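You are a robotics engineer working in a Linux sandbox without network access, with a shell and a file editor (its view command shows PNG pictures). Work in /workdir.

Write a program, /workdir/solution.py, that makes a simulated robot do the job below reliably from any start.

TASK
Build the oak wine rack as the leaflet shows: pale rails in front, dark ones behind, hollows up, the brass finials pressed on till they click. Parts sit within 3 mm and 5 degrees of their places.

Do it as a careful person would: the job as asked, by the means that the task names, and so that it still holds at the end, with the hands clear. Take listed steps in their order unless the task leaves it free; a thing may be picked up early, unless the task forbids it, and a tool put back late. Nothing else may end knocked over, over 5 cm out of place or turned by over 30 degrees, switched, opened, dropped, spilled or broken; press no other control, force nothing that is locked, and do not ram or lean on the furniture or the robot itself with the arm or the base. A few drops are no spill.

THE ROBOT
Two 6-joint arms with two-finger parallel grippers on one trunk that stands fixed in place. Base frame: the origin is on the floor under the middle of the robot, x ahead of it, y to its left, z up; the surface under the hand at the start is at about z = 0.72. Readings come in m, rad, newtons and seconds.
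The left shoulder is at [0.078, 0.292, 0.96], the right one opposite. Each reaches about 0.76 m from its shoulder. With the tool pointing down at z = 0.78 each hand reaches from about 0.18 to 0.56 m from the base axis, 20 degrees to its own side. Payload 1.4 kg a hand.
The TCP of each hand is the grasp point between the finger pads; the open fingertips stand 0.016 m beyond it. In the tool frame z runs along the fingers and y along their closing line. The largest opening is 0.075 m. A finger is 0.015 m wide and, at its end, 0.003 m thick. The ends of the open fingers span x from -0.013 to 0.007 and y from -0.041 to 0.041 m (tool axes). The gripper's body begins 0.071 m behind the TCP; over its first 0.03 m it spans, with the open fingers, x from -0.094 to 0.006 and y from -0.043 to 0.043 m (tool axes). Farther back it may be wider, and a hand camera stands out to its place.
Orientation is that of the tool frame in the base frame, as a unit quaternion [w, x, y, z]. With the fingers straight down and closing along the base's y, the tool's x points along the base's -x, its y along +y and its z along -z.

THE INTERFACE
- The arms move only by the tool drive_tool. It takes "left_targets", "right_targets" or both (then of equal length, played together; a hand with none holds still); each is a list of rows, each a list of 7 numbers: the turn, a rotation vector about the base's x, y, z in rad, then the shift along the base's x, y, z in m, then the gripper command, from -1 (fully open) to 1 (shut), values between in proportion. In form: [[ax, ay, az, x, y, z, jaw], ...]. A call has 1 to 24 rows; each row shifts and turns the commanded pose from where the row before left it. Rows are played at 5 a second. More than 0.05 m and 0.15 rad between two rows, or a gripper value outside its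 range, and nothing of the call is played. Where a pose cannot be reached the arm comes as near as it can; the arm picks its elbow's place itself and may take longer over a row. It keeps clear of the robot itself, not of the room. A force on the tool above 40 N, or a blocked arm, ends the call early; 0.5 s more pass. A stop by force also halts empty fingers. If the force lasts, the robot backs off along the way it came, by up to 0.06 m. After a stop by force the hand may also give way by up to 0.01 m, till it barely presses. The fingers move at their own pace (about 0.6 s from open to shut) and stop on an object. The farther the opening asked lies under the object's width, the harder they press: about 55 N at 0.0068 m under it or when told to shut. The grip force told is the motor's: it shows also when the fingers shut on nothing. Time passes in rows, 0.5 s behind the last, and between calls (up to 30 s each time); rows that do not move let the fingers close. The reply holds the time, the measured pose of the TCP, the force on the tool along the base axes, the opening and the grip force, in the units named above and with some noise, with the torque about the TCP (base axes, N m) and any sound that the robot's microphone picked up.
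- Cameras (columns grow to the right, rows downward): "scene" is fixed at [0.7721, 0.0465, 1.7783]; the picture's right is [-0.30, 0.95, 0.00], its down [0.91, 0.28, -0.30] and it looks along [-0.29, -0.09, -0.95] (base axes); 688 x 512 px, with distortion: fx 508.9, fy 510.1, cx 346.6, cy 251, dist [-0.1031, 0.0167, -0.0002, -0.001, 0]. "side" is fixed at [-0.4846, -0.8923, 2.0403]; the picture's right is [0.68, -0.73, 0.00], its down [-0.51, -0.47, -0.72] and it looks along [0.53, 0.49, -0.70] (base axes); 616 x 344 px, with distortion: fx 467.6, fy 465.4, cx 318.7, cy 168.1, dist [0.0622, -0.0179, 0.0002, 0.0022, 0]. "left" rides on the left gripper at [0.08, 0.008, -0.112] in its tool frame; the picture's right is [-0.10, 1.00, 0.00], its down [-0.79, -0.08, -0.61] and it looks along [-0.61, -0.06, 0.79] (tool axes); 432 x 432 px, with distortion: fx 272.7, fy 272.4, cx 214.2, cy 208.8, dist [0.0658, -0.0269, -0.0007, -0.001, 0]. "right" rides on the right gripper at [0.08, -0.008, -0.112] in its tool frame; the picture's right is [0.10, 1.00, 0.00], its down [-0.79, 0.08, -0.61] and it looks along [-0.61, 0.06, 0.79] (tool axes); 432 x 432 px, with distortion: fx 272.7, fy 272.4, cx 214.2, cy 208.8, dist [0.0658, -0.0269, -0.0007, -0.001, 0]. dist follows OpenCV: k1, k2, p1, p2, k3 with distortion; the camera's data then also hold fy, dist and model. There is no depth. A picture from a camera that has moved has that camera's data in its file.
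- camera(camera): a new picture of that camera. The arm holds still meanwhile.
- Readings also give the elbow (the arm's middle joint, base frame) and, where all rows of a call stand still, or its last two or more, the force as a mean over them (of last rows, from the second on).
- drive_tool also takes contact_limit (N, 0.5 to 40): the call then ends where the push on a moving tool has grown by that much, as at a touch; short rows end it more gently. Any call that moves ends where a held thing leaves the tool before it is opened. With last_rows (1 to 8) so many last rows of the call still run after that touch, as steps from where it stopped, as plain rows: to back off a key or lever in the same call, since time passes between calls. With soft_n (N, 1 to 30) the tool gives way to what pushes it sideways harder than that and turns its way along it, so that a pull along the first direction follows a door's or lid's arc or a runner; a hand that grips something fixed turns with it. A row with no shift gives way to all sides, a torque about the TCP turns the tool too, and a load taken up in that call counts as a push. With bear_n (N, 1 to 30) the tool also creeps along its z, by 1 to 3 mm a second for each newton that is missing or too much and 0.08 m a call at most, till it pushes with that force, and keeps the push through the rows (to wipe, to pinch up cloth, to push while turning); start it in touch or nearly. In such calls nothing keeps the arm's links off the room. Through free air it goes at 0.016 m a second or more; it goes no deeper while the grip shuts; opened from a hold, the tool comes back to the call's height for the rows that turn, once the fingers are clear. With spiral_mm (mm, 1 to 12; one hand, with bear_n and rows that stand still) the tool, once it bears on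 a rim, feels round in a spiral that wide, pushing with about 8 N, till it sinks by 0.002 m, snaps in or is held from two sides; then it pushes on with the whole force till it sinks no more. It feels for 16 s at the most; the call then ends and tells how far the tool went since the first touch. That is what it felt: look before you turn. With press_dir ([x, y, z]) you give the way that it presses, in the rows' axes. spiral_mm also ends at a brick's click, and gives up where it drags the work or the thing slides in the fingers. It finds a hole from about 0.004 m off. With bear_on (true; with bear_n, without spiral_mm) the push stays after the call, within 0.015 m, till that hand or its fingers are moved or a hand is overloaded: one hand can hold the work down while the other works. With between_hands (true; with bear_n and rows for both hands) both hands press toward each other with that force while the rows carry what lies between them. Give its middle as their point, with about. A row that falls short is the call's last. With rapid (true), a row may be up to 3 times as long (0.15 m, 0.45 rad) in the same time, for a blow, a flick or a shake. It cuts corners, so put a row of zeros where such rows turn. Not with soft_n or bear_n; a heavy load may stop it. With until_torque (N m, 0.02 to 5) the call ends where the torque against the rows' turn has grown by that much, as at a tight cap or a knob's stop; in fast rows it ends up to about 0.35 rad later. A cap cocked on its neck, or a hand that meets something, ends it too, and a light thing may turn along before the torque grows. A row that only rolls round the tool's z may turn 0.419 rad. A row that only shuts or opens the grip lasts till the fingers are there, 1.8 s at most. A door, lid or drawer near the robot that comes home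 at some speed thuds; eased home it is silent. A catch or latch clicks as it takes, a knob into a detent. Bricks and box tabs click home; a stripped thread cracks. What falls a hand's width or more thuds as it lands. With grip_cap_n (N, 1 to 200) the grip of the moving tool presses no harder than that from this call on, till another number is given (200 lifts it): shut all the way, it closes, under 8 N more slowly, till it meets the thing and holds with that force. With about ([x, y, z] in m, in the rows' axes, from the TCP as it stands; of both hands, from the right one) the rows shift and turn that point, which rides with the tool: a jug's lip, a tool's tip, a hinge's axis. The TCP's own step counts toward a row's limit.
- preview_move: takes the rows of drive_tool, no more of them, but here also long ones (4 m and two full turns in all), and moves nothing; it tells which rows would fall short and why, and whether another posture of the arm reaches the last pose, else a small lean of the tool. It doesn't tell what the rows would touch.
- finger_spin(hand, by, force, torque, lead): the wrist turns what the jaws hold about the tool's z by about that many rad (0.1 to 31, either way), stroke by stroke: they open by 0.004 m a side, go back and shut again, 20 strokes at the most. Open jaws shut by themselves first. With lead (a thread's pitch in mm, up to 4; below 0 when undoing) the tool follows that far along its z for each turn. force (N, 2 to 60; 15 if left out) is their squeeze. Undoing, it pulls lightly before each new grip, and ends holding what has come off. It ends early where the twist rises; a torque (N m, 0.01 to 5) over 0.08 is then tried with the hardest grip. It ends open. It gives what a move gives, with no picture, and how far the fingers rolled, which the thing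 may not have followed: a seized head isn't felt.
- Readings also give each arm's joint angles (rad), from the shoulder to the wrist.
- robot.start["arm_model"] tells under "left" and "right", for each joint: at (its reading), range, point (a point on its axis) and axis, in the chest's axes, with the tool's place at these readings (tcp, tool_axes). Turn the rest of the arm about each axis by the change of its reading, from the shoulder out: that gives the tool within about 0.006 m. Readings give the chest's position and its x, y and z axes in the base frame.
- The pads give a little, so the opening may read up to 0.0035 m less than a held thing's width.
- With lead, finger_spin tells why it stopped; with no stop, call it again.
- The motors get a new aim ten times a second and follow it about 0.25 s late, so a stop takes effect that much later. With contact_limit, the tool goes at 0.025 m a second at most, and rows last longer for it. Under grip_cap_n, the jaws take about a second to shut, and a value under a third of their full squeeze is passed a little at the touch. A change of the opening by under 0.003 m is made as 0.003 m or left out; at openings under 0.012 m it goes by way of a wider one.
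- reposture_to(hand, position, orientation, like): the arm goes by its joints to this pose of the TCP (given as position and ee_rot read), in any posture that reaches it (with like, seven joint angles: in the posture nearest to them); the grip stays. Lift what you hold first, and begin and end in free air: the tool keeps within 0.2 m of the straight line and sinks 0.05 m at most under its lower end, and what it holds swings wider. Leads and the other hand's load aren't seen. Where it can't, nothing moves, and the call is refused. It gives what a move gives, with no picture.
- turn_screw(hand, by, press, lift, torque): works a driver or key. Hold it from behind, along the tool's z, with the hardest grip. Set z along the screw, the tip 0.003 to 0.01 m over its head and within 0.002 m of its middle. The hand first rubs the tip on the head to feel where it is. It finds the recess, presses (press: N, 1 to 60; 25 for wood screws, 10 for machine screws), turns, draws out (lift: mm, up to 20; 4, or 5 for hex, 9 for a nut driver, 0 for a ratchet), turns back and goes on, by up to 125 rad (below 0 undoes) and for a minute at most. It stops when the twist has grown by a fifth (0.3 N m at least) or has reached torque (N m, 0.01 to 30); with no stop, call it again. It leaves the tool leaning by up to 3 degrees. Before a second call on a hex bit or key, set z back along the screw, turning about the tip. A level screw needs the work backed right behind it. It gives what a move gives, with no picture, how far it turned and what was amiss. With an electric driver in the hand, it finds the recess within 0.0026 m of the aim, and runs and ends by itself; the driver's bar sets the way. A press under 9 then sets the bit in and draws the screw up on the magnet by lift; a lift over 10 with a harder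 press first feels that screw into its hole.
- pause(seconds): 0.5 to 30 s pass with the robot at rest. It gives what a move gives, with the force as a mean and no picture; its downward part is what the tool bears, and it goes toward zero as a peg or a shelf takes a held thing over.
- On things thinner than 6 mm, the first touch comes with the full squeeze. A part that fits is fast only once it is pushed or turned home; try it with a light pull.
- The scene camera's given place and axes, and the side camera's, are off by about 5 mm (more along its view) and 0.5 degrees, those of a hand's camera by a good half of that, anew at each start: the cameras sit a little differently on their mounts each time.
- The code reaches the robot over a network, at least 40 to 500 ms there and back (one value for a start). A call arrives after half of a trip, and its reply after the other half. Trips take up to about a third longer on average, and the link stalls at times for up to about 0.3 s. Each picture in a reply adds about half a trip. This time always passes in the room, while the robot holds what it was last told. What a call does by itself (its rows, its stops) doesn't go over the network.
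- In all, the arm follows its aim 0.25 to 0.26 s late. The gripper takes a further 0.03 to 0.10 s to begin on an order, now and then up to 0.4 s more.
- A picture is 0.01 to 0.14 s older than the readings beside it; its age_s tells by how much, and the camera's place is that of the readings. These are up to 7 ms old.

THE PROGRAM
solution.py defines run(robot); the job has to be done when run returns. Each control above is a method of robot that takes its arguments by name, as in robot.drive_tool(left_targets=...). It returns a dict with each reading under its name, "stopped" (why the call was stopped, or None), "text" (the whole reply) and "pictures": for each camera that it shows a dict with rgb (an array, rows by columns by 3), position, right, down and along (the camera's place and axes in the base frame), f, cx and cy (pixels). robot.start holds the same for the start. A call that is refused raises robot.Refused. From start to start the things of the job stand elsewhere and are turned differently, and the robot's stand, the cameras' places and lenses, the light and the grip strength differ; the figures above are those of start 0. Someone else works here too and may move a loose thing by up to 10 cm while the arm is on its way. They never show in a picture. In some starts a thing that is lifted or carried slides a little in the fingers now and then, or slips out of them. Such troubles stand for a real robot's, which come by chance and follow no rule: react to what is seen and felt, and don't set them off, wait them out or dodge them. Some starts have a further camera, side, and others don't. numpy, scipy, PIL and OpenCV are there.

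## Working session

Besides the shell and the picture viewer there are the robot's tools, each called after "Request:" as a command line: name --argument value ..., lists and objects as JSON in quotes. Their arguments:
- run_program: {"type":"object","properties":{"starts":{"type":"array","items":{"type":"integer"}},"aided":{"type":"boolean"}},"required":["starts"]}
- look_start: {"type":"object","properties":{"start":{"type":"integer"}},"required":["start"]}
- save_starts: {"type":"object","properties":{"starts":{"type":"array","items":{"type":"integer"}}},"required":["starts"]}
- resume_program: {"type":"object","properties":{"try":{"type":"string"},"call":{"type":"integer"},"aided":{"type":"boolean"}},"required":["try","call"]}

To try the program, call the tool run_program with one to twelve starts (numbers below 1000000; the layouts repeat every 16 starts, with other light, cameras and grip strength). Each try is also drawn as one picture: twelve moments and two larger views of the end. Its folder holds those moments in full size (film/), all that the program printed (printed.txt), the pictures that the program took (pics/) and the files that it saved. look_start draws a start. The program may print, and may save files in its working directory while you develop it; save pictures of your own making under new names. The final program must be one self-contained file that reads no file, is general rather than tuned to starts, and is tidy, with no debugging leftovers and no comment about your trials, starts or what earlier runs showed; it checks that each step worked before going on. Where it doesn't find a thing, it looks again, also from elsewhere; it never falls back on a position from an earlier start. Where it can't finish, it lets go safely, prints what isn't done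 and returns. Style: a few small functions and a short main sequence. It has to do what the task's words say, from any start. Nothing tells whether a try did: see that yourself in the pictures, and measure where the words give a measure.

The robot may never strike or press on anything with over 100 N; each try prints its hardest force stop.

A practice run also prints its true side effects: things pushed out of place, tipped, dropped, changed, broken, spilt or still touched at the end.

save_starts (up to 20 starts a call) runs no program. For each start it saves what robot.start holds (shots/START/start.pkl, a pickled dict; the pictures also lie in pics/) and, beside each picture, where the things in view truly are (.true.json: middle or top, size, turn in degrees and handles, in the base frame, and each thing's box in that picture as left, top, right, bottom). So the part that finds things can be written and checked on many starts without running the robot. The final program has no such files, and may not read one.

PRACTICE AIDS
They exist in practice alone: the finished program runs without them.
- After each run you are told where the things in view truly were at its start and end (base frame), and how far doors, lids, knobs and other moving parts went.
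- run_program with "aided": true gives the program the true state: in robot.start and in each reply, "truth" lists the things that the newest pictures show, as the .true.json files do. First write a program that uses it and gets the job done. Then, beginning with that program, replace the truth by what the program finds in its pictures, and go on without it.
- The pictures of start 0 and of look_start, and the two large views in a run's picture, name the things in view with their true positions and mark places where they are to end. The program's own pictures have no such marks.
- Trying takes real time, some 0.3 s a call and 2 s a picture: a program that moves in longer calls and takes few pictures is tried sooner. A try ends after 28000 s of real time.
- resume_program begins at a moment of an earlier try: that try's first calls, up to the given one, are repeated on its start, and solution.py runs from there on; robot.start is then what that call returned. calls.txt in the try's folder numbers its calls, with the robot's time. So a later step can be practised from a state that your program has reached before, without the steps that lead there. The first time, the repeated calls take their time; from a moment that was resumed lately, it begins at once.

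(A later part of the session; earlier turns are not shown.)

Request:
run_program --starts '[318,311,315,312,309,317]' --aided true

```text
start 318: the program ran to its end; ended at 1646 s after 772 calls; force stops 1, the hardest at 40 N; side effects: none; picture: runs/031_start318/film.png
truly, at the start (base frame, m): pale neck rail middle [0.4, 0.19, 0.75], turned 0.0 degrees; dark bottle rail middle [0.4, -0.17, 0.75], turned 0.0 degrees; turned post middle [0.5, 0.362, 0.793], turned -90.0 degrees; turned post middle [0.438, 0.362, 0.793], turned -90.0 degrees; turned post middle [0.376, 0.362, 0.793], turned -90.0 degrees; turned post middle [0.314, 0.362, 0.793], turned -90.0 degrees; pale neck rail middle [0.4, 0.246, 0.75], turned 0.0 degrees; dark bottle rail middle [0.4, -0.226, 0.75], turned 0.0 degrees; turned post middle [0.5, -0.342, 0.793], turned -90.0 degrees; turned post middle [0.438, -0.342, 0.793], turned -90.0 degrees; turned post middle [0.376, -0.342, 0.793], turned -90.0 degrees; turned post middle [0.314, -0.342, 0.793], turned -90.0 degrees; pale neck rail middle [0.4, 0.302, 0.75], turned 0.0 degrees; dark bottle rail middle [0.4, -0.282, 0.75], turned 0.0 degrees; side tie middle [0.257, 0.12, 0.751], turned 0.0 degrees; side tie middle [0.257, -0.1, 0.751], turned 0.0 degrees
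truly, at the end (base frame, m): pale neck rail middle [0.34, 0.009, 0.858], turned -90.0 degrees; dark bottle rail middle [0.5, 0.009, 0.858], turned -90.0 degrees; turned post middle [0.5, 0.12, 0.833], turned -167.0 degrees; turned post middle [0.5, 0.12, 0.925], turned -136.0 degrees; turned post middle [0.34, 0.119, 0.833], turned -165.0 degrees; turned post middle [0.339, 0.119, 0.925], turned -137.0 degrees; pale neck rail middle [0.34, 0.01, 0.95], turned -90.0 degrees; dark bottle rail middle [0.5, 0.01, 0.95], turned -90.0 degrees; turned post middle [0.5, -0.1, 0.833], turned -75.0 degrees; turned post middle [0.5, -0.1, 0.925], turned -60.0 degrees; turned post middle [0.34, -0.1, 0.925], turned -158.0 degrees; turned post middle [0.34, -0.1, 0.833], turned -59.0 degrees; pale neck rail middle [0.34, 0.01, 0.766], turned -90.0 degrees; dark bottle rail middle [0.5, 0.01, 0.766], turned 90.0 degrees; side tie middle [0.255, 0.107, 0.751], turned 5.0 degrees; side tie middle [0.257, -0.1, 0.751], turned 0.0 degrees
dark rail, tier 1: stopped in row 4 (right hand): the force on the tool passed its limit at 40 N (the readings are from after the stop); the commanded pose is now the measured one
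pale rail, tier 1: the part has slipped out of the fingers
post, tier 1: the post has slid down in the fingers
post, tier 1: out of reach
post, tier 1: the post has slid down in the fingers
dark rail, tier 2: the dark rail does not lie as it seemed to
dark rail, tier 2: a dark rail had to be pushed clear
post, tier 2: the part has slipped out of the fingers
pale rail, tier 3: the part has slipped out of the fingers
got to the ties
CRASH

start 311: the program ran to its end; ended at 1280 s after 534 calls; force stops 0; side effects: none; picture: runs/031_start311/film.png
truly, at the start (base frame, m): pale neck rail middle [0.45, 0.24, 0.75], turned 0.0 degrees; dark bottle rail middle [0.45, -0.12, 0.75], turned 0.0 degrees; turned post middle [0.55, 0.412, 0.793], turned -90.0 degrees; turned post middle [0.488, 0.412, 0.793], turned -90.0 degrees; turned post middle [0.426, 0.412, 0.793], turned -90.0 degrees; turned post middle [0.364, 0.412, 0.793], turned -90.0 degrees; pale neck rail middle [0.45, 0.296, 0.75], turned 0.0 degrees; dark bottle rail middle [0.45, -0.176, 0.75], turned 0.0 degrees; turned post middle [0.55, -0.292, 0.793], turned -90.0 degrees; turned post middle [0.488, -0.292, 0.793], turned -90.0 degrees; turned post middle [0.426, -0.292, 0.793], turned -90.0 degrees; turned post middle [0.364, -0.292, 0.793], turned -90.0 degrees; pale neck rail middle [0.45, 0.352, 0.75], turned 0.0 degrees; dark bottle rail middle [0.45, -0.232, 0.75], turned 0.0 degrees; side tie middle [0.307, 0.17, 0.751], turned 0.0 degrees; side tie middle [0.307, -0.05, 0.751], turned 0.0 degrees
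truly, at the end (base frame, m): pale neck rail middle [0.451, 0.226, 0.75], turned -7.0 degrees; dark bottle rail middle [0.468, -0.114, 0.75], turned -14.0 degrees; turned post middle [0.55, 0.17, 0.833], turned -149.0 degrees; turned post middle [0.488, 0.412, 0.793], turned -90.0 degrees; turned post middle [0.426, 0.412, 0.793], turned -90.0 degrees; turned post middle [0.39, 0.17, 0.833], turned -148.0 degrees; pale neck rail middle [0.455, 0.25, 0.75], turned -7.0 degrees; dark bottle rail middle [0.449, -0.134, 0.75], turned -14.0 degrees; turned post middle [0.55, -0.05, 0.833], turned -44.0 degrees; turned post middle [0.488, -0.292, 0.793], turned -90.0 degrees; turned post middle [0.426, -0.292, 0.793], turned -90.0 degrees; turned post middle [0.39, -0.05, 0.833], turned -107.0 degrees; pale neck rail middle [0.39, 0.06, 0.766], turned -90.0 degrees; dark bottle rail middle [0.55, 0.059, 0.766], turned -90.0 degrees; side tie middle [0.307, 0.17, 0.751], turned 0.0 degrees; side tie middle [0.478, 0.321, 0.742], turned 90.0 degrees
dark rail, tier 1: the hand does not get round the dark rail
post, tier 1: the post has slid down in the fingers
post, tier 1: the post has slid down in the fingers
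post, tier 1: the post has slid down in the fingers
dark rail, tier 2: the hand does not get round the dark rail
dark rail, tier 2: a dark rail had to be pushed clear
dark rail, tier 2: a dark rail had to be pushed clear
dark rail, tier 2: a dark rail had to be pushed clear
dark rail, tier 2: a dark rail had to be pushed clear
dark rail, tier 2: a dark rail had to be pushed clear
dark rail, tier 2: a dark rail had to be pushed clear
dark rail, tier 2: a dark rail had to be pushed clear
dark rail, tier 2: a dark rail had to be pushed clear
no dark rail can be picked up
Not done: dark rail (tier 2), pale rail (tier 2), post (tier 2), post (tier 2), post (tier 2), post (tier 2), dark rail (tier 3), pale rail (tier 3), tie (tier 3), tie (tier 3), finial (tier 3), finial (tier 3), finial (tier 3), finial (tier 3)

start 315: the program ran to its end; ended at 1408 s after 731 calls; force stops 0; side effects: none; picture: runs/031_start315/film.png
truly, at the start (base frame, m): pale neck rail middle [0.55, 0.19, 0.75], turned 0.0 degrees; dark bottle rail middle [0.55, -0.17, 0.75], turned 0.0 degrees; turned post middle [0.65, 0.362, 0.793], turned -90.0 degrees; turned post middle [0.588, 0.362, 0.793], turned -90.0 degrees; turned post middle [0.526, 0.362, 0.793], turned -90.0 degrees; turned post middle [0.464, 0.362, 0.793], turned -90.0 degrees; pale neck rail middle [0.55, 0.246, 0.75], turned 0.0 degrees; dark bottle rail middle [0.55, -0.226, 0.75], turned 0.0 degrees; turned post middle [0.65, -0.342, 0.793], turned -90.0 degrees; turned post middle [0.588, -0.342, 0.793], turned -90.0 degrees; turned post middle [0.526, -0.342, 0.793], turned -90.0 degrees; turned post middle [0.464, -0.342, 0.793], turned -90.0 degrees; pale neck rail middle [0.55, 0.302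, 0.75], turned 0.0 degrees; dark bottle rail middle [0.55, -0.282, 0.75], turned 0.0 degrees; side tie middle [0.407, 0.12, 0.751], turned 0.0 degrees; side tie middle [0.407, -0.1, 0.751], turned 0.0 degrees
truly, at the end (base frame, m): pale neck rail middle [0.49, 0.01, 0.858], turned -90.0 degrees; dark bottle rail middle [0.65, 0.01, 0.858], turned 90.0 degrees; turned post middle [0.49, 0.12, 0.925], turned -104.0 degrees; turned post middle [0.651, 0.12, 0.925], turned -125.0 degrees; turned post middle [0.65, 0.12, 0.833], turned 178.0 degrees; turned post middle [0.49, 0.12, 0.833], turned -120.0 degrees; pale neck rail middle [0.49, 0.01, 0.95], turned -90.0 degrees; dark bottle rail middle [0.65, 0.01, 0.766], turned 90.0 degrees; turned post middle [0.65, -0.1, 0.925], turned -44.0 degrees; turned post middle [0.65, -0.1, 0.833], turned 16.0 degrees; turned post middle [0.49, -0.1, 0.925], turned -74.0 degrees; turned post middle [0.49, -0.1, 0.833], turned -59.0 degrees; pale neck rail middle [0.49, 0.01, 0.766], turned -90.0 degrees; dark bottle rail middle [0.651, 0.01, 0.95], turned 90.0 degrees; side tie middle [0.407, 0.12, 0.751], turned 0.0 degrees; side tie middle [0.407, -0.1, 0.751], turned 0.0 degrees
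dark rail, tier 1: the hand does not get round the dark rail
post, tier 1: the post has slid down in the fingers
post, tier 1: the post has slid down in the fingers
pale rail, tier 2: a pale rail had to be pushed clear
post, tier 2: the post has slid down in the fingers
post, tier 2: the post does not lie as it seemed to
got to the ties
CRASH

start 312: the program ran to its end; ended at 1793 s after 823 calls; force stops 0; side effects: none; picture: runs/031_start312/film.png
truly, at the start (base frame, m): pale neck rail middle [0.5, 0.09, 0.75], turned 0.0 degrees; dark bottle rail middle [0.5, -0.27, 0.75], turned 0.0 degrees; turned post middle [0.6, 0.262, 0.793], turned -90.0 degrees; turned post middle [0.538, 0.262, 0.793], turned -90.0 degrees; turned post middle [0.476, 0.262, 0.793], turned -90.0 degrees; turned post middle [0.414, 0.262, 0.793], turned -90.0 degrees; pale neck rail middle [0.5, 0.146, 0.75], turned 0.0 degrees; dark bottle rail middle [0.5, -0.326, 0.75], turned 0.0 degrees; turned post middle [0.6, -0.442, 0.793], turned -90.0 degrees; turned post middle [0.538, -0.442, 0.793], turned -90.0 degrees; turned post middle [0.476, -0.442, 0.793], turned -90.0 degrees; turned post middle [0.414, -0.442, 0.793], turned -90.0 degrees; pale neck rail middle [0.5, 0.202, 0.75], turned 0.0 degrees; dark bottle rail middle [0.5, -0.382, 0.75], turned 0.0 degrees; side tie middle [0.357, 0.02, 0.751], turned 0.0 degrees; side tie middle [0.357, -0.2, 0.751], turned 0.0 degrees
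truly, at the end (base frame, m): pale neck rail middle [0.44, -0.09, 0.95], turned -90.0 degrees; dark bottle rail middle [0.6, -0.09, 0.858], turned -90.0 degrees; turned post middle [0.44, 0.019, 0.925], turned -116.0 degrees; turned post middle [0.6, 0.02, 0.833], turned -78.0 degrees; turned post middle [0.6, 0.02, 0.925], turned -14.0 degrees; turned post middle [0.44, 0.02, 0.833], turned -105.0 degrees; pale neck rail middle [0.44, -0.09, 0.858], turned 90.0 degrees; dark bottle rail middle [0.6, -0.09, 0.95], turned 90.0 degrees; turned post middle [0.599, -0.2, 0.833], turned -43.0 degrees; turned post middle [0.6, -0.2, 0.925], turned -75.0 degrees; turned post middle [0.44, -0.2, 0.925], turned -60.0 degrees; turned post middle [0.44, -0.2, 0.833], turned -59.0 degrees; pale neck rail middle [0.44, -0.09, 0.766], turned 90.0 degrees; dark bottle rail middle [0.6, -0.091, 0.766], turned -90.0 degrees; side tie middle [0.357, 0.02, 0.751], turned 0.0 degrees; side tie middle [0.357, -0.2, 0.751], turned 0.0 degrees
dark rail, tier 1: the hand does not get round the dark rail
post, tier 1: the post has slid down in the fingers
post, tier 1: the post does not lie as it seemed to
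dark rail, tier 2: a dark rail had to be pushed clear
post, tier 2: the part has slipped out of the fingers
post, tier 2: the part has slipped out of the fingers
got to the ties
CRASH

start 309: the program ran to its end; ended at 1671 s after 755 calls; force stops 0; side effects: none; picture: runs/031_start309/film.png
truly, at the start (base frame, m): pale neck rail middle [0.45, 0.04, 0.75], turned 0.0 degrees; dark bottle rail middle [0.45, -0.32, 0.75], turned 0.0 degrees; turned post middle [0.55, 0.212, 0.793], turned -90.0 degrees; turned post middle [0.488, 0.212, 0.793], turned -90.0 degrees; turned post middle [0.426, 0.212, 0.793], turned -90.0 degrees; turned post middle [0.364, 0.212, 0.793], turned -90.0 degrees; pale neck rail middle [0.45, 0.096, 0.75], turned 0.0 degrees; dark bottle rail middle [0.45, -0.376, 0.75], turned 0.0 degrees; turned post middle [0.55, -0.492, 0.793], turned -90.0 degrees; turned post middle [0.488, -0.492, 0.793], turned -90.0 degrees; turned post middle [0.426, -0.492, 0.793], turned -90.0 degrees; turned post middle [0.364, -0.492, 0.793], turned -90.0 degrees; pale neck rail middle [0.45, 0.152, 0.75], turned 0.0 degrees; dark bottle rail middle [0.45, -0.432, 0.75], turned 0.0 degrees; side tie middle [0.307, -0.03, 0.751], turned 0.0 degrees; side tie middle [0.307, -0.25, 0.751], turned 0.0 degrees
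truly, at the end (base frame, m): pale neck rail middle [0.389, -0.14, 0.95], turned 90.0 degrees; dark bottle rail middle [0.55, -0.14, 0.95], turned 90.0 degrees; turned post middle [0.551, -0.031, 0.925], turned -105.0 degrees; turned post middle [0.55, -0.031, 0.833], turned -166.0 degrees; turned post middle [0.39, -0.03, 0.833], turned -119.0 degrees; turned post middle [0.39, -0.25, 0.925], turned -69.0 degrees; pale neck rail middle [0.39, -0.14, 0.858], turned 90.0 degrees; dark bottle rail middle [0.55, -0.14, 0.858], turned -90.0 degrees; turned post middle [0.55, -0.25, 0.925], turned -59.0 degrees; turned post middle [0.39, -0.25, 0.833], turned -61.0 degrees; turned post middle [0.389, -0.03, 0.925], turned -35.0 degrees; pale neck rail middle [0.39, -0.14, 0.766], turned -90.0 degrees; dark bottle rail middle [0.55, -0.141, 0.766], turned 90.0 degrees; side tie middle [0.307, -0.03, 0.751], turned 0.0 degrees; side tie middle [0.307, -0.25, 0.751], turned 0.0 degrees; brass finial middle [0.287, 0.105, 0.752], turned -90.0 degrees
dark rail, tier 1: the hand does not get round the dark rail
dark rail, tier 1: the hand does not get round the dark rail
post, tier 1: the post has slid down in the fingers
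post, tier 1: the part has slipped out of the fingers
post, tier 1: the part has slipped out of the fingers
pale rail, tier 2: a pale rail had to be pushed clear
got to the ties
CRASH

start 317: the program ran to its end; ended at 1503 s after 735 calls; force stops 0; side effects: none; picture: runs/031_start317/film.png
truly, at the start (base frame, m): pale neck rail middle [0.5, 0.24, 0.75], turned 0.0 degrees; dark bottle rail middle [0.5, -0.12, 0.75], turned 0.0 degrees; turned post middle [0.6, 0.412, 0.793], turned -90.0 degrees; turned post middle [0.538, 0.412, 0.793], turned -90.0 degrees; turned post middle [0.476, 0.412, 0.793], turned -90.0 degrees; turned post middle [0.414, 0.412, 0.793], turned -90.0 degrees; pale neck rail middle [0.5, 0.296, 0.75], turned 0.0 degrees; dark bottle rail middle [0.5, -0.176, 0.75], turned 0.0 degrees; turned post middle [0.6, -0.292, 0.793], turned -90.0 degrees; turned post middle [0.538, -0.292, 0.793], turned -90.0 degrees; turned post middle [0.476, -0.292, 0.793], turned -90.0 degrees; turned post middle [0.414, -0.292, 0.793], turned -90.0 degrees; pale neck rail middle [0.5, 0.352, 0.75], turned 0.0 degrees; dark bottle rail middle [0.5, -0.232, 0.75], turned 0.0 degrees; side tie middle [0.357, 0.17, 0.751], turned 0.0 degrees; side tie middle [0.357, -0.05, 0.751], turned 0.0 degrees
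truly, at the end (base frame, m): pale neck rail middle [0.44, 0.06, 0.95], turned -90.0 degrees; dark bottle rail middle [0.599, 0.06, 0.95], turned 90.0 degrees; turned post middle [0.6, 0.17, 0.833], turned -120.0 degrees; turned post middle [0.599, 0.169, 0.925], turned 164.0 degrees; turned post middle [0.44, 0.17, 0.925], turned -120.0 degrees; turned post middle [0.44, 0.17, 0.833], turned -121.0 degrees; pale neck rail middle [0.44, 0.06, 0.858], turned -90.0 degrees; dark bottle rail middle [0.6, 0.06, 0.858], turned -90.0 degrees; turned post middle [0.599, -0.05, 0.925], turned 29.0 degrees; turned post middle [0.6, -0.05, 0.833], turned 15.0 degrees; turned post middle [0.44, -0.05, 0.925], turned -61.0 degrees; turned post middle [0.44, -0.05, 0.833], turned -60.0 degrees; pale neck rail middle [0.44, 0.06, 0.766], turned -90.0 degrees; dark bottle rail middle [0.6, 0.059, 0.766], turned 90.0 degrees; side tie middle [0.357, 0.17, 0.751], turned 0.0 degrees; side tie middle [0.352, -0.049, 0.751], turned -7.0 degrees
dark rail, tier 1: the hand does not get round the dark rail
post, tier 1: the post has slid down in the fingers
post, tier 1: the post has slid down in the fingers
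dark rail, tier 2: a dark rail had to be pushed clear
pale rail, tier 2: a pale rail had to be pushed clear
post, tier 2: the post is not seen where it should be
post, tier 2: the post has slid down in the fingers
got to the ties
CRASH
```

```bash
cd /workdir && cp solution_029.py solution.py; for r in 318 311 315; do echo == $r; grep -A16 "BUNCHED" runs/031_start$r/log.txt | grep -v "step want\|travel" | cut -c1-200 | head -11; done; echo; awk '/== seat 6/{f=1} f' runs/031_start311/log.txt | grep "PUSH\|found\|ODD\|RECOVER\|none\|LOSE\|pick" | cut -c1-170 | head -48
```

```text
== 318
- BUNCHED
== seat 0 dark rail [0, 1] call 34 clock 103.7 22:36:40
 look#12 ['scene'] [0.7]
  LOSE pale rail [-20 236  12] tilt0 yaw0
  LOSE pale rail [-20 180  12] tilt0 yaw0
  LOSE dark rail [ -20 -236   12] tilt0 yaw0
  LOSE dark rail [ -20 -180   12] tilt0 yaw0
  found | dark rail | 0.60? [ -17 -229   12] tilt0 yaw177
  found | pale rail | 0.62? [-17 232  12] tilt0 yaw4
- survey None [-0.02 -0.23  0.01]
 look#13 ['right'] [0.78] r d[ 0.13  0.44 -1.1   1.81  1.19 -0.29]
== 311
- BUNCHED
== seat 0 dark rail [0, 1] call 34 clock 103.8 22:36:52
 look#12 ['scene'] [0.72]
  LOSE pale rail [-20 236  12] tilt0 yaw0
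  LOSE pale rail [-20 180  12] tilt0 yaw0
  LOSE dark rail [ -20 -180   12] tilt0 yaw0
  LOSE dark rail [ -20 -236   12] tilt0 yaw0
  found | dark rail | 0.62? [ -17 -231   12] tilt0 yaw0
  found | pale rail | 0.68? [-18 231  12] tilt0 yaw178
- survey None [ 0.08 -0.35  0.04]
 look#13 ['right'] [0.84] r d[ 0.05  0.98 -0.19  0.79  1.08 -0.61]
== 315
- BUNCHED
== seat 0 dark rail [0, 1] call 34 clock 106.4 22:36:50
 look#12 ['scene'] [0.69]
  LOSE pale rail [-20 180  12] tilt0 yaw-0
  LOSE pale rail [-20 236  12] tilt0 yaw-0
  LOSE dark rail [ -20 -236   12] tilt0 yaw-0
  found | pale rail | 0.65? [-15 225  12] tilt0 yaw2
- survey None [-0.02 -0.18  0.01]
 look#13 ['right'] [0.73] r d[-1.06  0.53  0.03  1.25  1.99 -1.16]
  found | dark rail | 0.63 [ -16 -226   12] tilt0 yaw177 | (L 0.62 [ -16 -226   12] tilt1 yaw177)
- survey None [-0.01  0.22  0.01]

  found | dark rail | 0.94? [ -14 -212   12] tilt0 yaw160
  found | dark rail | 0.60 [  -6 -188   12] tilt0 yaw160 | (L 0.61 [  -6 -188   13] tilt1 yaw160)
- pick [  -6 -188   12] tilt0 yaw160 r p[0 0 9] z[ 0.1  0.  -1. ] y[0. 1. 0.] c0.44 s0
- RECOVER the hand does not get round the dark rail call 340
  found | dark rail | 0.92? [ -14 -212   12] tilt0 yaw160
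  found | dark rail | 0.94 [ -14 -212   12] tilt0 yaw160 | (L 0.26 [ -85 -146  110] tilt70 yaw56)
  ODD pale neck rail [-19. 166.  12.] {'yaw': -7.0, 'tilt': 0}
  ODD dark bottle rail [  -6. -189.   12.] {'yaw': -20.0, 'tilt': 0}
  ODD pale neck rail [-15. 190.  12.] {'yaw': -7.0, 'tilt': 0}
  ODD dark bottle rail [ -14. -212.   12.] {'yaw': -20.0, 'tilt': 0}
  ODD pale neck rail [-19. 166.  12.] {'yaw': -7.0, 'tilt': 0}
  ODD dark bottle rail [  -6. -189.   12.] {'yaw': -20.0, 'tilt': 0}
  ODD pale neck rail [-15. 190.  12.] {'yaw': -7.0, 'tilt': 0}
  ODD dark bottle rail [ -14. -212.   12.] {'yaw': -20.0, 'tilt': 0}
- PUSH [ -14 -212   12] tilt0 yaw160 -> [ -75 -190   12] tilt0 yaw160 r p[139   0  13] z[ 0.6  0.  -0.8] y[0. 1. 0.] c-2.03 s0
- RECOVER a dark rail had to be pushed clear call 362
  LOSE dark rail [ -75 -190   12] tilt0 yaw160
  found | dark rail | 0.90? [ -25 -207   12] tilt0 yaw160
  found | dark rail | 0.91 [ -25 -207   12] tilt0 yaw160 | (L 0.30 [ -91 -142  108] tilt81 yaw40)
  ODD pale neck rail [-19. 166.  12.] {'yaw': -7.0, 'tilt': 0}
  ODD dark bottle rail [  -6. -188.   12.] {'yaw': -20.0, 'tilt': 0}
  ODD pale neck rail [-15. 190.  12.] {'yaw': -7.0, 'tilt': 0}
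  ODD dark bottle rail [ -25. -207.   12.] {'yaw': -20.0, 'tilt': 0}
  ODD pale neck rail [-19. 166.  12.] {'yaw': -7.0, 'tilt': 0}
  ODD dark bottle rail [  -6. -188.   12.] {'yaw': -20.0, 'tilt': 0}
  ODD pale neck rail [-15. 190.  12.] {'yaw': -7.0, 'tilt': 0}
  ODD dark bottle rail [ -25. -207.   12.] {'yaw': -20.0, 'tilt': 0}
- PUSH [ -25 -207   12] tilt0 yaw160 -> [ -86 -185   12] tilt0 yaw160 r p[137   0  14] z[ 0.5  0.  -0.9] y[0. 1. 0.] c-1.64 s0
- RECOVER a dark rail had to be pushed clear call 381
  LOSE dark rail [ -86 -185   12] tilt0 yaw160
  found | dark rail | 0.90? [ -25 -205   12] tilt0 yaw161
  found | dark rail | 0.92 [ -25 -205   12] tilt0 yaw161 | (L 0.36 [ -89 -142  109] tilt110 yaw33)
  ODD pale neck rail [-19. 166.  12.] {'yaw': -7.0, 'tilt': 0}
  ODD dark bottle rail [  -5. -186.   12.] {'yaw': -19.0, 'tilt': 0}
  ODD pale neck rail [-15. 190.  12.] {'yaw': -7.0, 'tilt': 0}
  ODD dark bottle rail [ -25. -205.   12.] {'yaw': -19.0, 'tilt': 0}
  ODD pale neck rail [-19. 166.  12.] {'yaw': -7.0, 'tilt': 0}
  ODD dark bottle rail [  -5. -186.   12.] {'yaw': -19.0, 'tilt': 0}
  ODD pale neck rail [-15. 190.  12.] {'yaw': -7.0, 'tilt': 0}
  ODD dark bottle rail [ -25. -205.   12.] {'yaw': -19.0, 'tilt': 0}
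- PUSH [ -25 -205   12] tilt0 yaw161 -> [ -86 -184   12] tilt0 yaw161 r p[135   0  15] z[ 0.4  0.  -0.9] y[0. 1. 0.] c-1.24 s0
- RECOVER a dark rail had to be pushed clear call 398
  LOSE dark rail [ -86 -184   12] tilt0 yaw161
  LOSE dark rail [  -6 -188   12] tilt0 yaw160
  found | dark rail | 0.61? [ -24 -204   12] tilt0 yaw162 | 0.59? [  -4 -182   12] tilt0 yaw163
  found | dark rail | 0.63 [ -23 -203   12] tilt0 yaw162 | 0.59 [  -4 -182   12] tilt0 yaw163
  ODD pale neck rail [-19. 166.  12.] {'yaw': -7.0, 'tilt': 0}
  ODD dark bottle rail [  -4. -182.   12.] {'yaw': -17.0, 'tilt': 0}
```

```bash
cd /workdir && ls && cmp solution.py solution_029.py && echo same; diff -r src src_029 | head -300; df -h . | tail -1
```

```text
__pycache__
build.py
cols.pkl
dev.py
dev0.py
dry.py
dv.py
e1.py
e10.py
e11.py
e2.py
e3.py
e4.py
e5.py
e6.py
e7.py
e8.py
e9.py
ed.py
ends.py
eps.py
exp_bunch.py
exp_direct.py
exp_drop.py
exp_full.py
exp_press.py
fin1.pkl
fin2.pkl
fits.pkl
fits2.pkl
full_dev.py
fuzz.py
geo_fit.py
kin0.py
lib.py
lib0.py
lv.py
mont.py
pics
runs
shots
solution.py
solution_029.py
src
src_023
src_025
src_026
src_027
src_029
src_old
start0
t1.py
t10.py
t11.py
t12.py
t13.py
t14.py
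t15.py
t16.py
t17.py
t18.py
t19.py
t2.py
t20.py
t21.py
t22.py
t23.py
t24.py
t25.py
t26.py
t27.py
t28.py
t29.py
t3.py
t30.py
t31.py
t32.py
t33.py
t34.py
t35.py
t36.py
t37.py
t38.py
t39.py
t4.py
t40.py
t41.py
t42.py
t43.py
t44.py
t45.py
t46.py
t47.py
t48.py
t49.py
t5.py
t50.py
t51.py
t52.py
t53.py
t54.py
t55.py
t56.py
t57.py
t58.py
t59.py
t6.py
t60.py
t61.py
t62.py
t63.py
t64.py
t7.py
t8.py
t9.py
v
same
diff -r src/h_rig.py src_029/h_rig.py
118,119c118,119
<     def known(self, but=()):
<         return [still(part) for part in [self.base] + self.parts if part not in but]
---
>     def known(self):
>         return [still(part) for part in [self.base] + self.parts]
144c144,145
<                 why = self.slipped(arm)
---
>                 self.lose(arm.held)
>                 arm.held, why = None, "the part has slipped out of the fingers"
146,156d146
< 
<     def slipped(self, arm):
<         """Take in that the fingers have closed farther: the part is gone, or a post is caught by its thin end."""
<         part = arm.held
<         if part.kind == "post" and 0.006 < arm.opening < 0.011:
<             part.reset(part.local @ pose(Z * (inv(part.local)[2, 3] - part.shape.bounds[-1, 2])), 4 * SLIPPING, arm)
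<             arm.grip = replace(arm.grip, width=10 * MM)
<             return "the post has slid down in the fingers"
<         self.lose(part)
<         arm.held = None
<         return "the part has slipped out of the fingers"
diff -r src/h_search.py src_029/h_search.py
234c234
<     others = rig.known(but=[part])
---
>     others = [still(other) for other in [rig.base] + rig.parts if other is not part]
diff -r src/i_plan.py src_029/i_plan.py
66,73d65
< def pushing_grips(kind):
<     """Poses of the shut fingertips just beyond a rail's end."""
<     grips = [replace(grip, spare=0) for closing, ahead in ((X, Z), (Y, Z), (Z, Y)) for x in range(133, 160, 4)
<              for grip in grips_about(closing, ahead, (x, 0, 0), 0, back=16)]
<     return [grip for grip in grips if 0.003 < hand_room(grip, 0, Thing(kind, SHAPES[kind])) < 0.007]
< 
< 
< @functools.lru_cache(None)
diff -r src/j_skills.py src_029/j_skills.py
111,127d110
< def push_along(rig, part, hold, goal):
<     """Push a part over the mat to a pose with the shut fingertips."""
<     arm, shift = hold.arm, goal @ inv(part.pose)
<     park(rig, rig.other(arm))
<     rig.travel(arm, arm.joints_for(backed(part.pose @ hold.tool, 0.045)), 0.05)
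<     insist_on(rig, [arm.side], part, closely=True)
<     rig.drive(arm, [arm.aim], 0.0)
<     rig.slide(arm, backed(part.pose @ hold.tool, 0.018))
<     rig.settle_at(arm, backed(part.pose @ hold.tool, 0.018))
<     rig.slide(arm, part.pose @ hold.tool)
<     if rig.settle_at(arm, part.pose @ hold.tool) > 0.005:
<         raise Trouble(f"the fingers do not get behind the {part.kind}")
<     part.reset(shift @ part.pose, RESTING)
<     rig.slide(arm, part.pose @ hold.tool, 0.03, free=False)
<     rig.slide(arm, backed(arm.pose, 0.045), free=False)
< 
< 
diff -r src/k_job.py src_029/k_job.py
126,129d125
< def uncovered(rig, part):
<     return all(other is part or room_between(part, other, 0.01) > -0.004 for other in rig.loose())
< 
< 
132c128,129
<     parts = [part for part in parts if uncovered(rig, part)]
---
>     parts = [part for part in parts
>              if all(other is part or room_between(part, other, 0.01) > -0.004 for other in rig.loose())]
145c142
<     """The part and the hold that lead most easily to a hold at the seat, or None."""
---
>     """The part and the hold that lead most easily to a hold at the seat; else a part that is in the way, or None."""
149c146,148
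<         return None
---
>         rooms = {other: min((room_between(part, other) for part in parts), default=1) for other in rig.loose()}
>         picks = possible_picks(rig, [other for other in rooms if rooms[other] < 0.03])
>         return min(picks, key=lambda pick: 100 * rooms[pick[0]] + pick[1].cost, default=None)
159,187d157
< def ways_to_push(rig, part):
<     """Holds from which a rail can be pushed lengthwise, each with its cost and the pose that the rail gets to."""
<     things, grips = rig.obstacles(but=[part]), pushing_grips(part.kind)
<     for arm, twin, distance in itertools.product(rig.arms, twins(part.kind), (0.035, 0.05, 0.065)):
<         places = np.array([part.pose @ pose(-twin[:3, 0] * share * distance) for share in (0, 0.5, 1)])
<         swept = carry(raised(places, 0.002), part.shape.skin)
<         overhang = off_mat(apply(inv(rig.base.pose), swept)).max()
<         if overhang < 0.06 and clearance(rig.known(but=[part]), swept) > -0.004:
<             tools = places @ twin @ np.array([grip.tool for grip in grips])[:, None]
<             q = arm.joints_for(np.concatenate([tools, backed(tools, 0.045)], 1))
<             for grip, rows, effort in zip(grips, q, arm.effort(q)):
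<                 if effort < np.inf and (room := arm.room(rows, 0, things)) > 0.002:
<                     cost = effort + tightness(room, grip) + 20 * overhang - 30 * distance
<                     yield cost, part, Hold(arm, grip, twin, cost), places[-1]
< 
< 
< def make_room(rig, kind):
<     """Push a rail lengthwise so that an end stands out; else choose a pick that takes a neighbour out of the way."""
<     parts = rig.loose(kind)
<     if ways := [way for part in parts if "rail" in kind and uncovered(rig, part) for way in ways_to_push(rig, part)]:
<         _, part, hold, goal = min(ways, key=first)
<         push_along(rig, part, hold, goal)
<         raise Trouble(f"a {kind} had to be pushed clear", part)
<     rooms = {other: min((room_between(part, other) for part in parts), default=1) for other in rig.loose()}
<     if picks := possible_picks(rig, [other for other in rooms if rooms[other] < 0.03]):
<         return min(picks, key=lambda pick: 100 * rooms[pick[0]] + pick[1].cost)
<     raise Impasse(f"no {kind} can be picked up")
< 
< 
267c237,239
<         choice = choose_pick(rig, seat, offers) or make_room(rig, seat.kind)
---
>         choice = choose_pick(rig, seat, offers)
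>     if not choice:
>         raise Impasse(f"no {seat.kind} can be picked up")
304c276
< def get_clear(rig):
---
> def get_clear(rig, rise):
309,314c281,285
<         for _ in range(3 if arm.held else 1):
<             if arm.room(arm.q, arm.opening, rig.obstacles(None if arm.held else arm), arm.held) < 0.01:
<                 with contextlib.suppress(Trouble):
<                     if not arm.held and arm.opening > 0.008:
<                         rig.drive(arm, [arm.aim], max(arm.opening, 0.044))
<                     rig.slide(arm, raised(arm.pose, 0.028) if arm.held else backed(arm.pose, 0.04), free=False)
---
>         if arm.room(arm.q, arm.opening, rig.obstacles(None if arm.held else arm), arm.held) < 0.01:
>             with contextlib.suppress(Trouble):
>                 if not arm.held and arm.opening > 0.008:
>                     rig.drive(arm, [arm.aim], max(arm.opening, 0.044))
>                 rig.slide(arm, raised(arm.pose, rise) if arm.held else backed(arm.pose, 0.04), free=False)
320c291
<     get_clear(rig)
---
>     get_clear(rig, seat.depth + 0.01)
331c302
<     for _ in range(14):
---
>     for _ in range(10):
351c322
<             get_clear(rig)
---
>             get_clear(rig, 0.05)
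/dev/vda        252G   51G   31G  63% /
```

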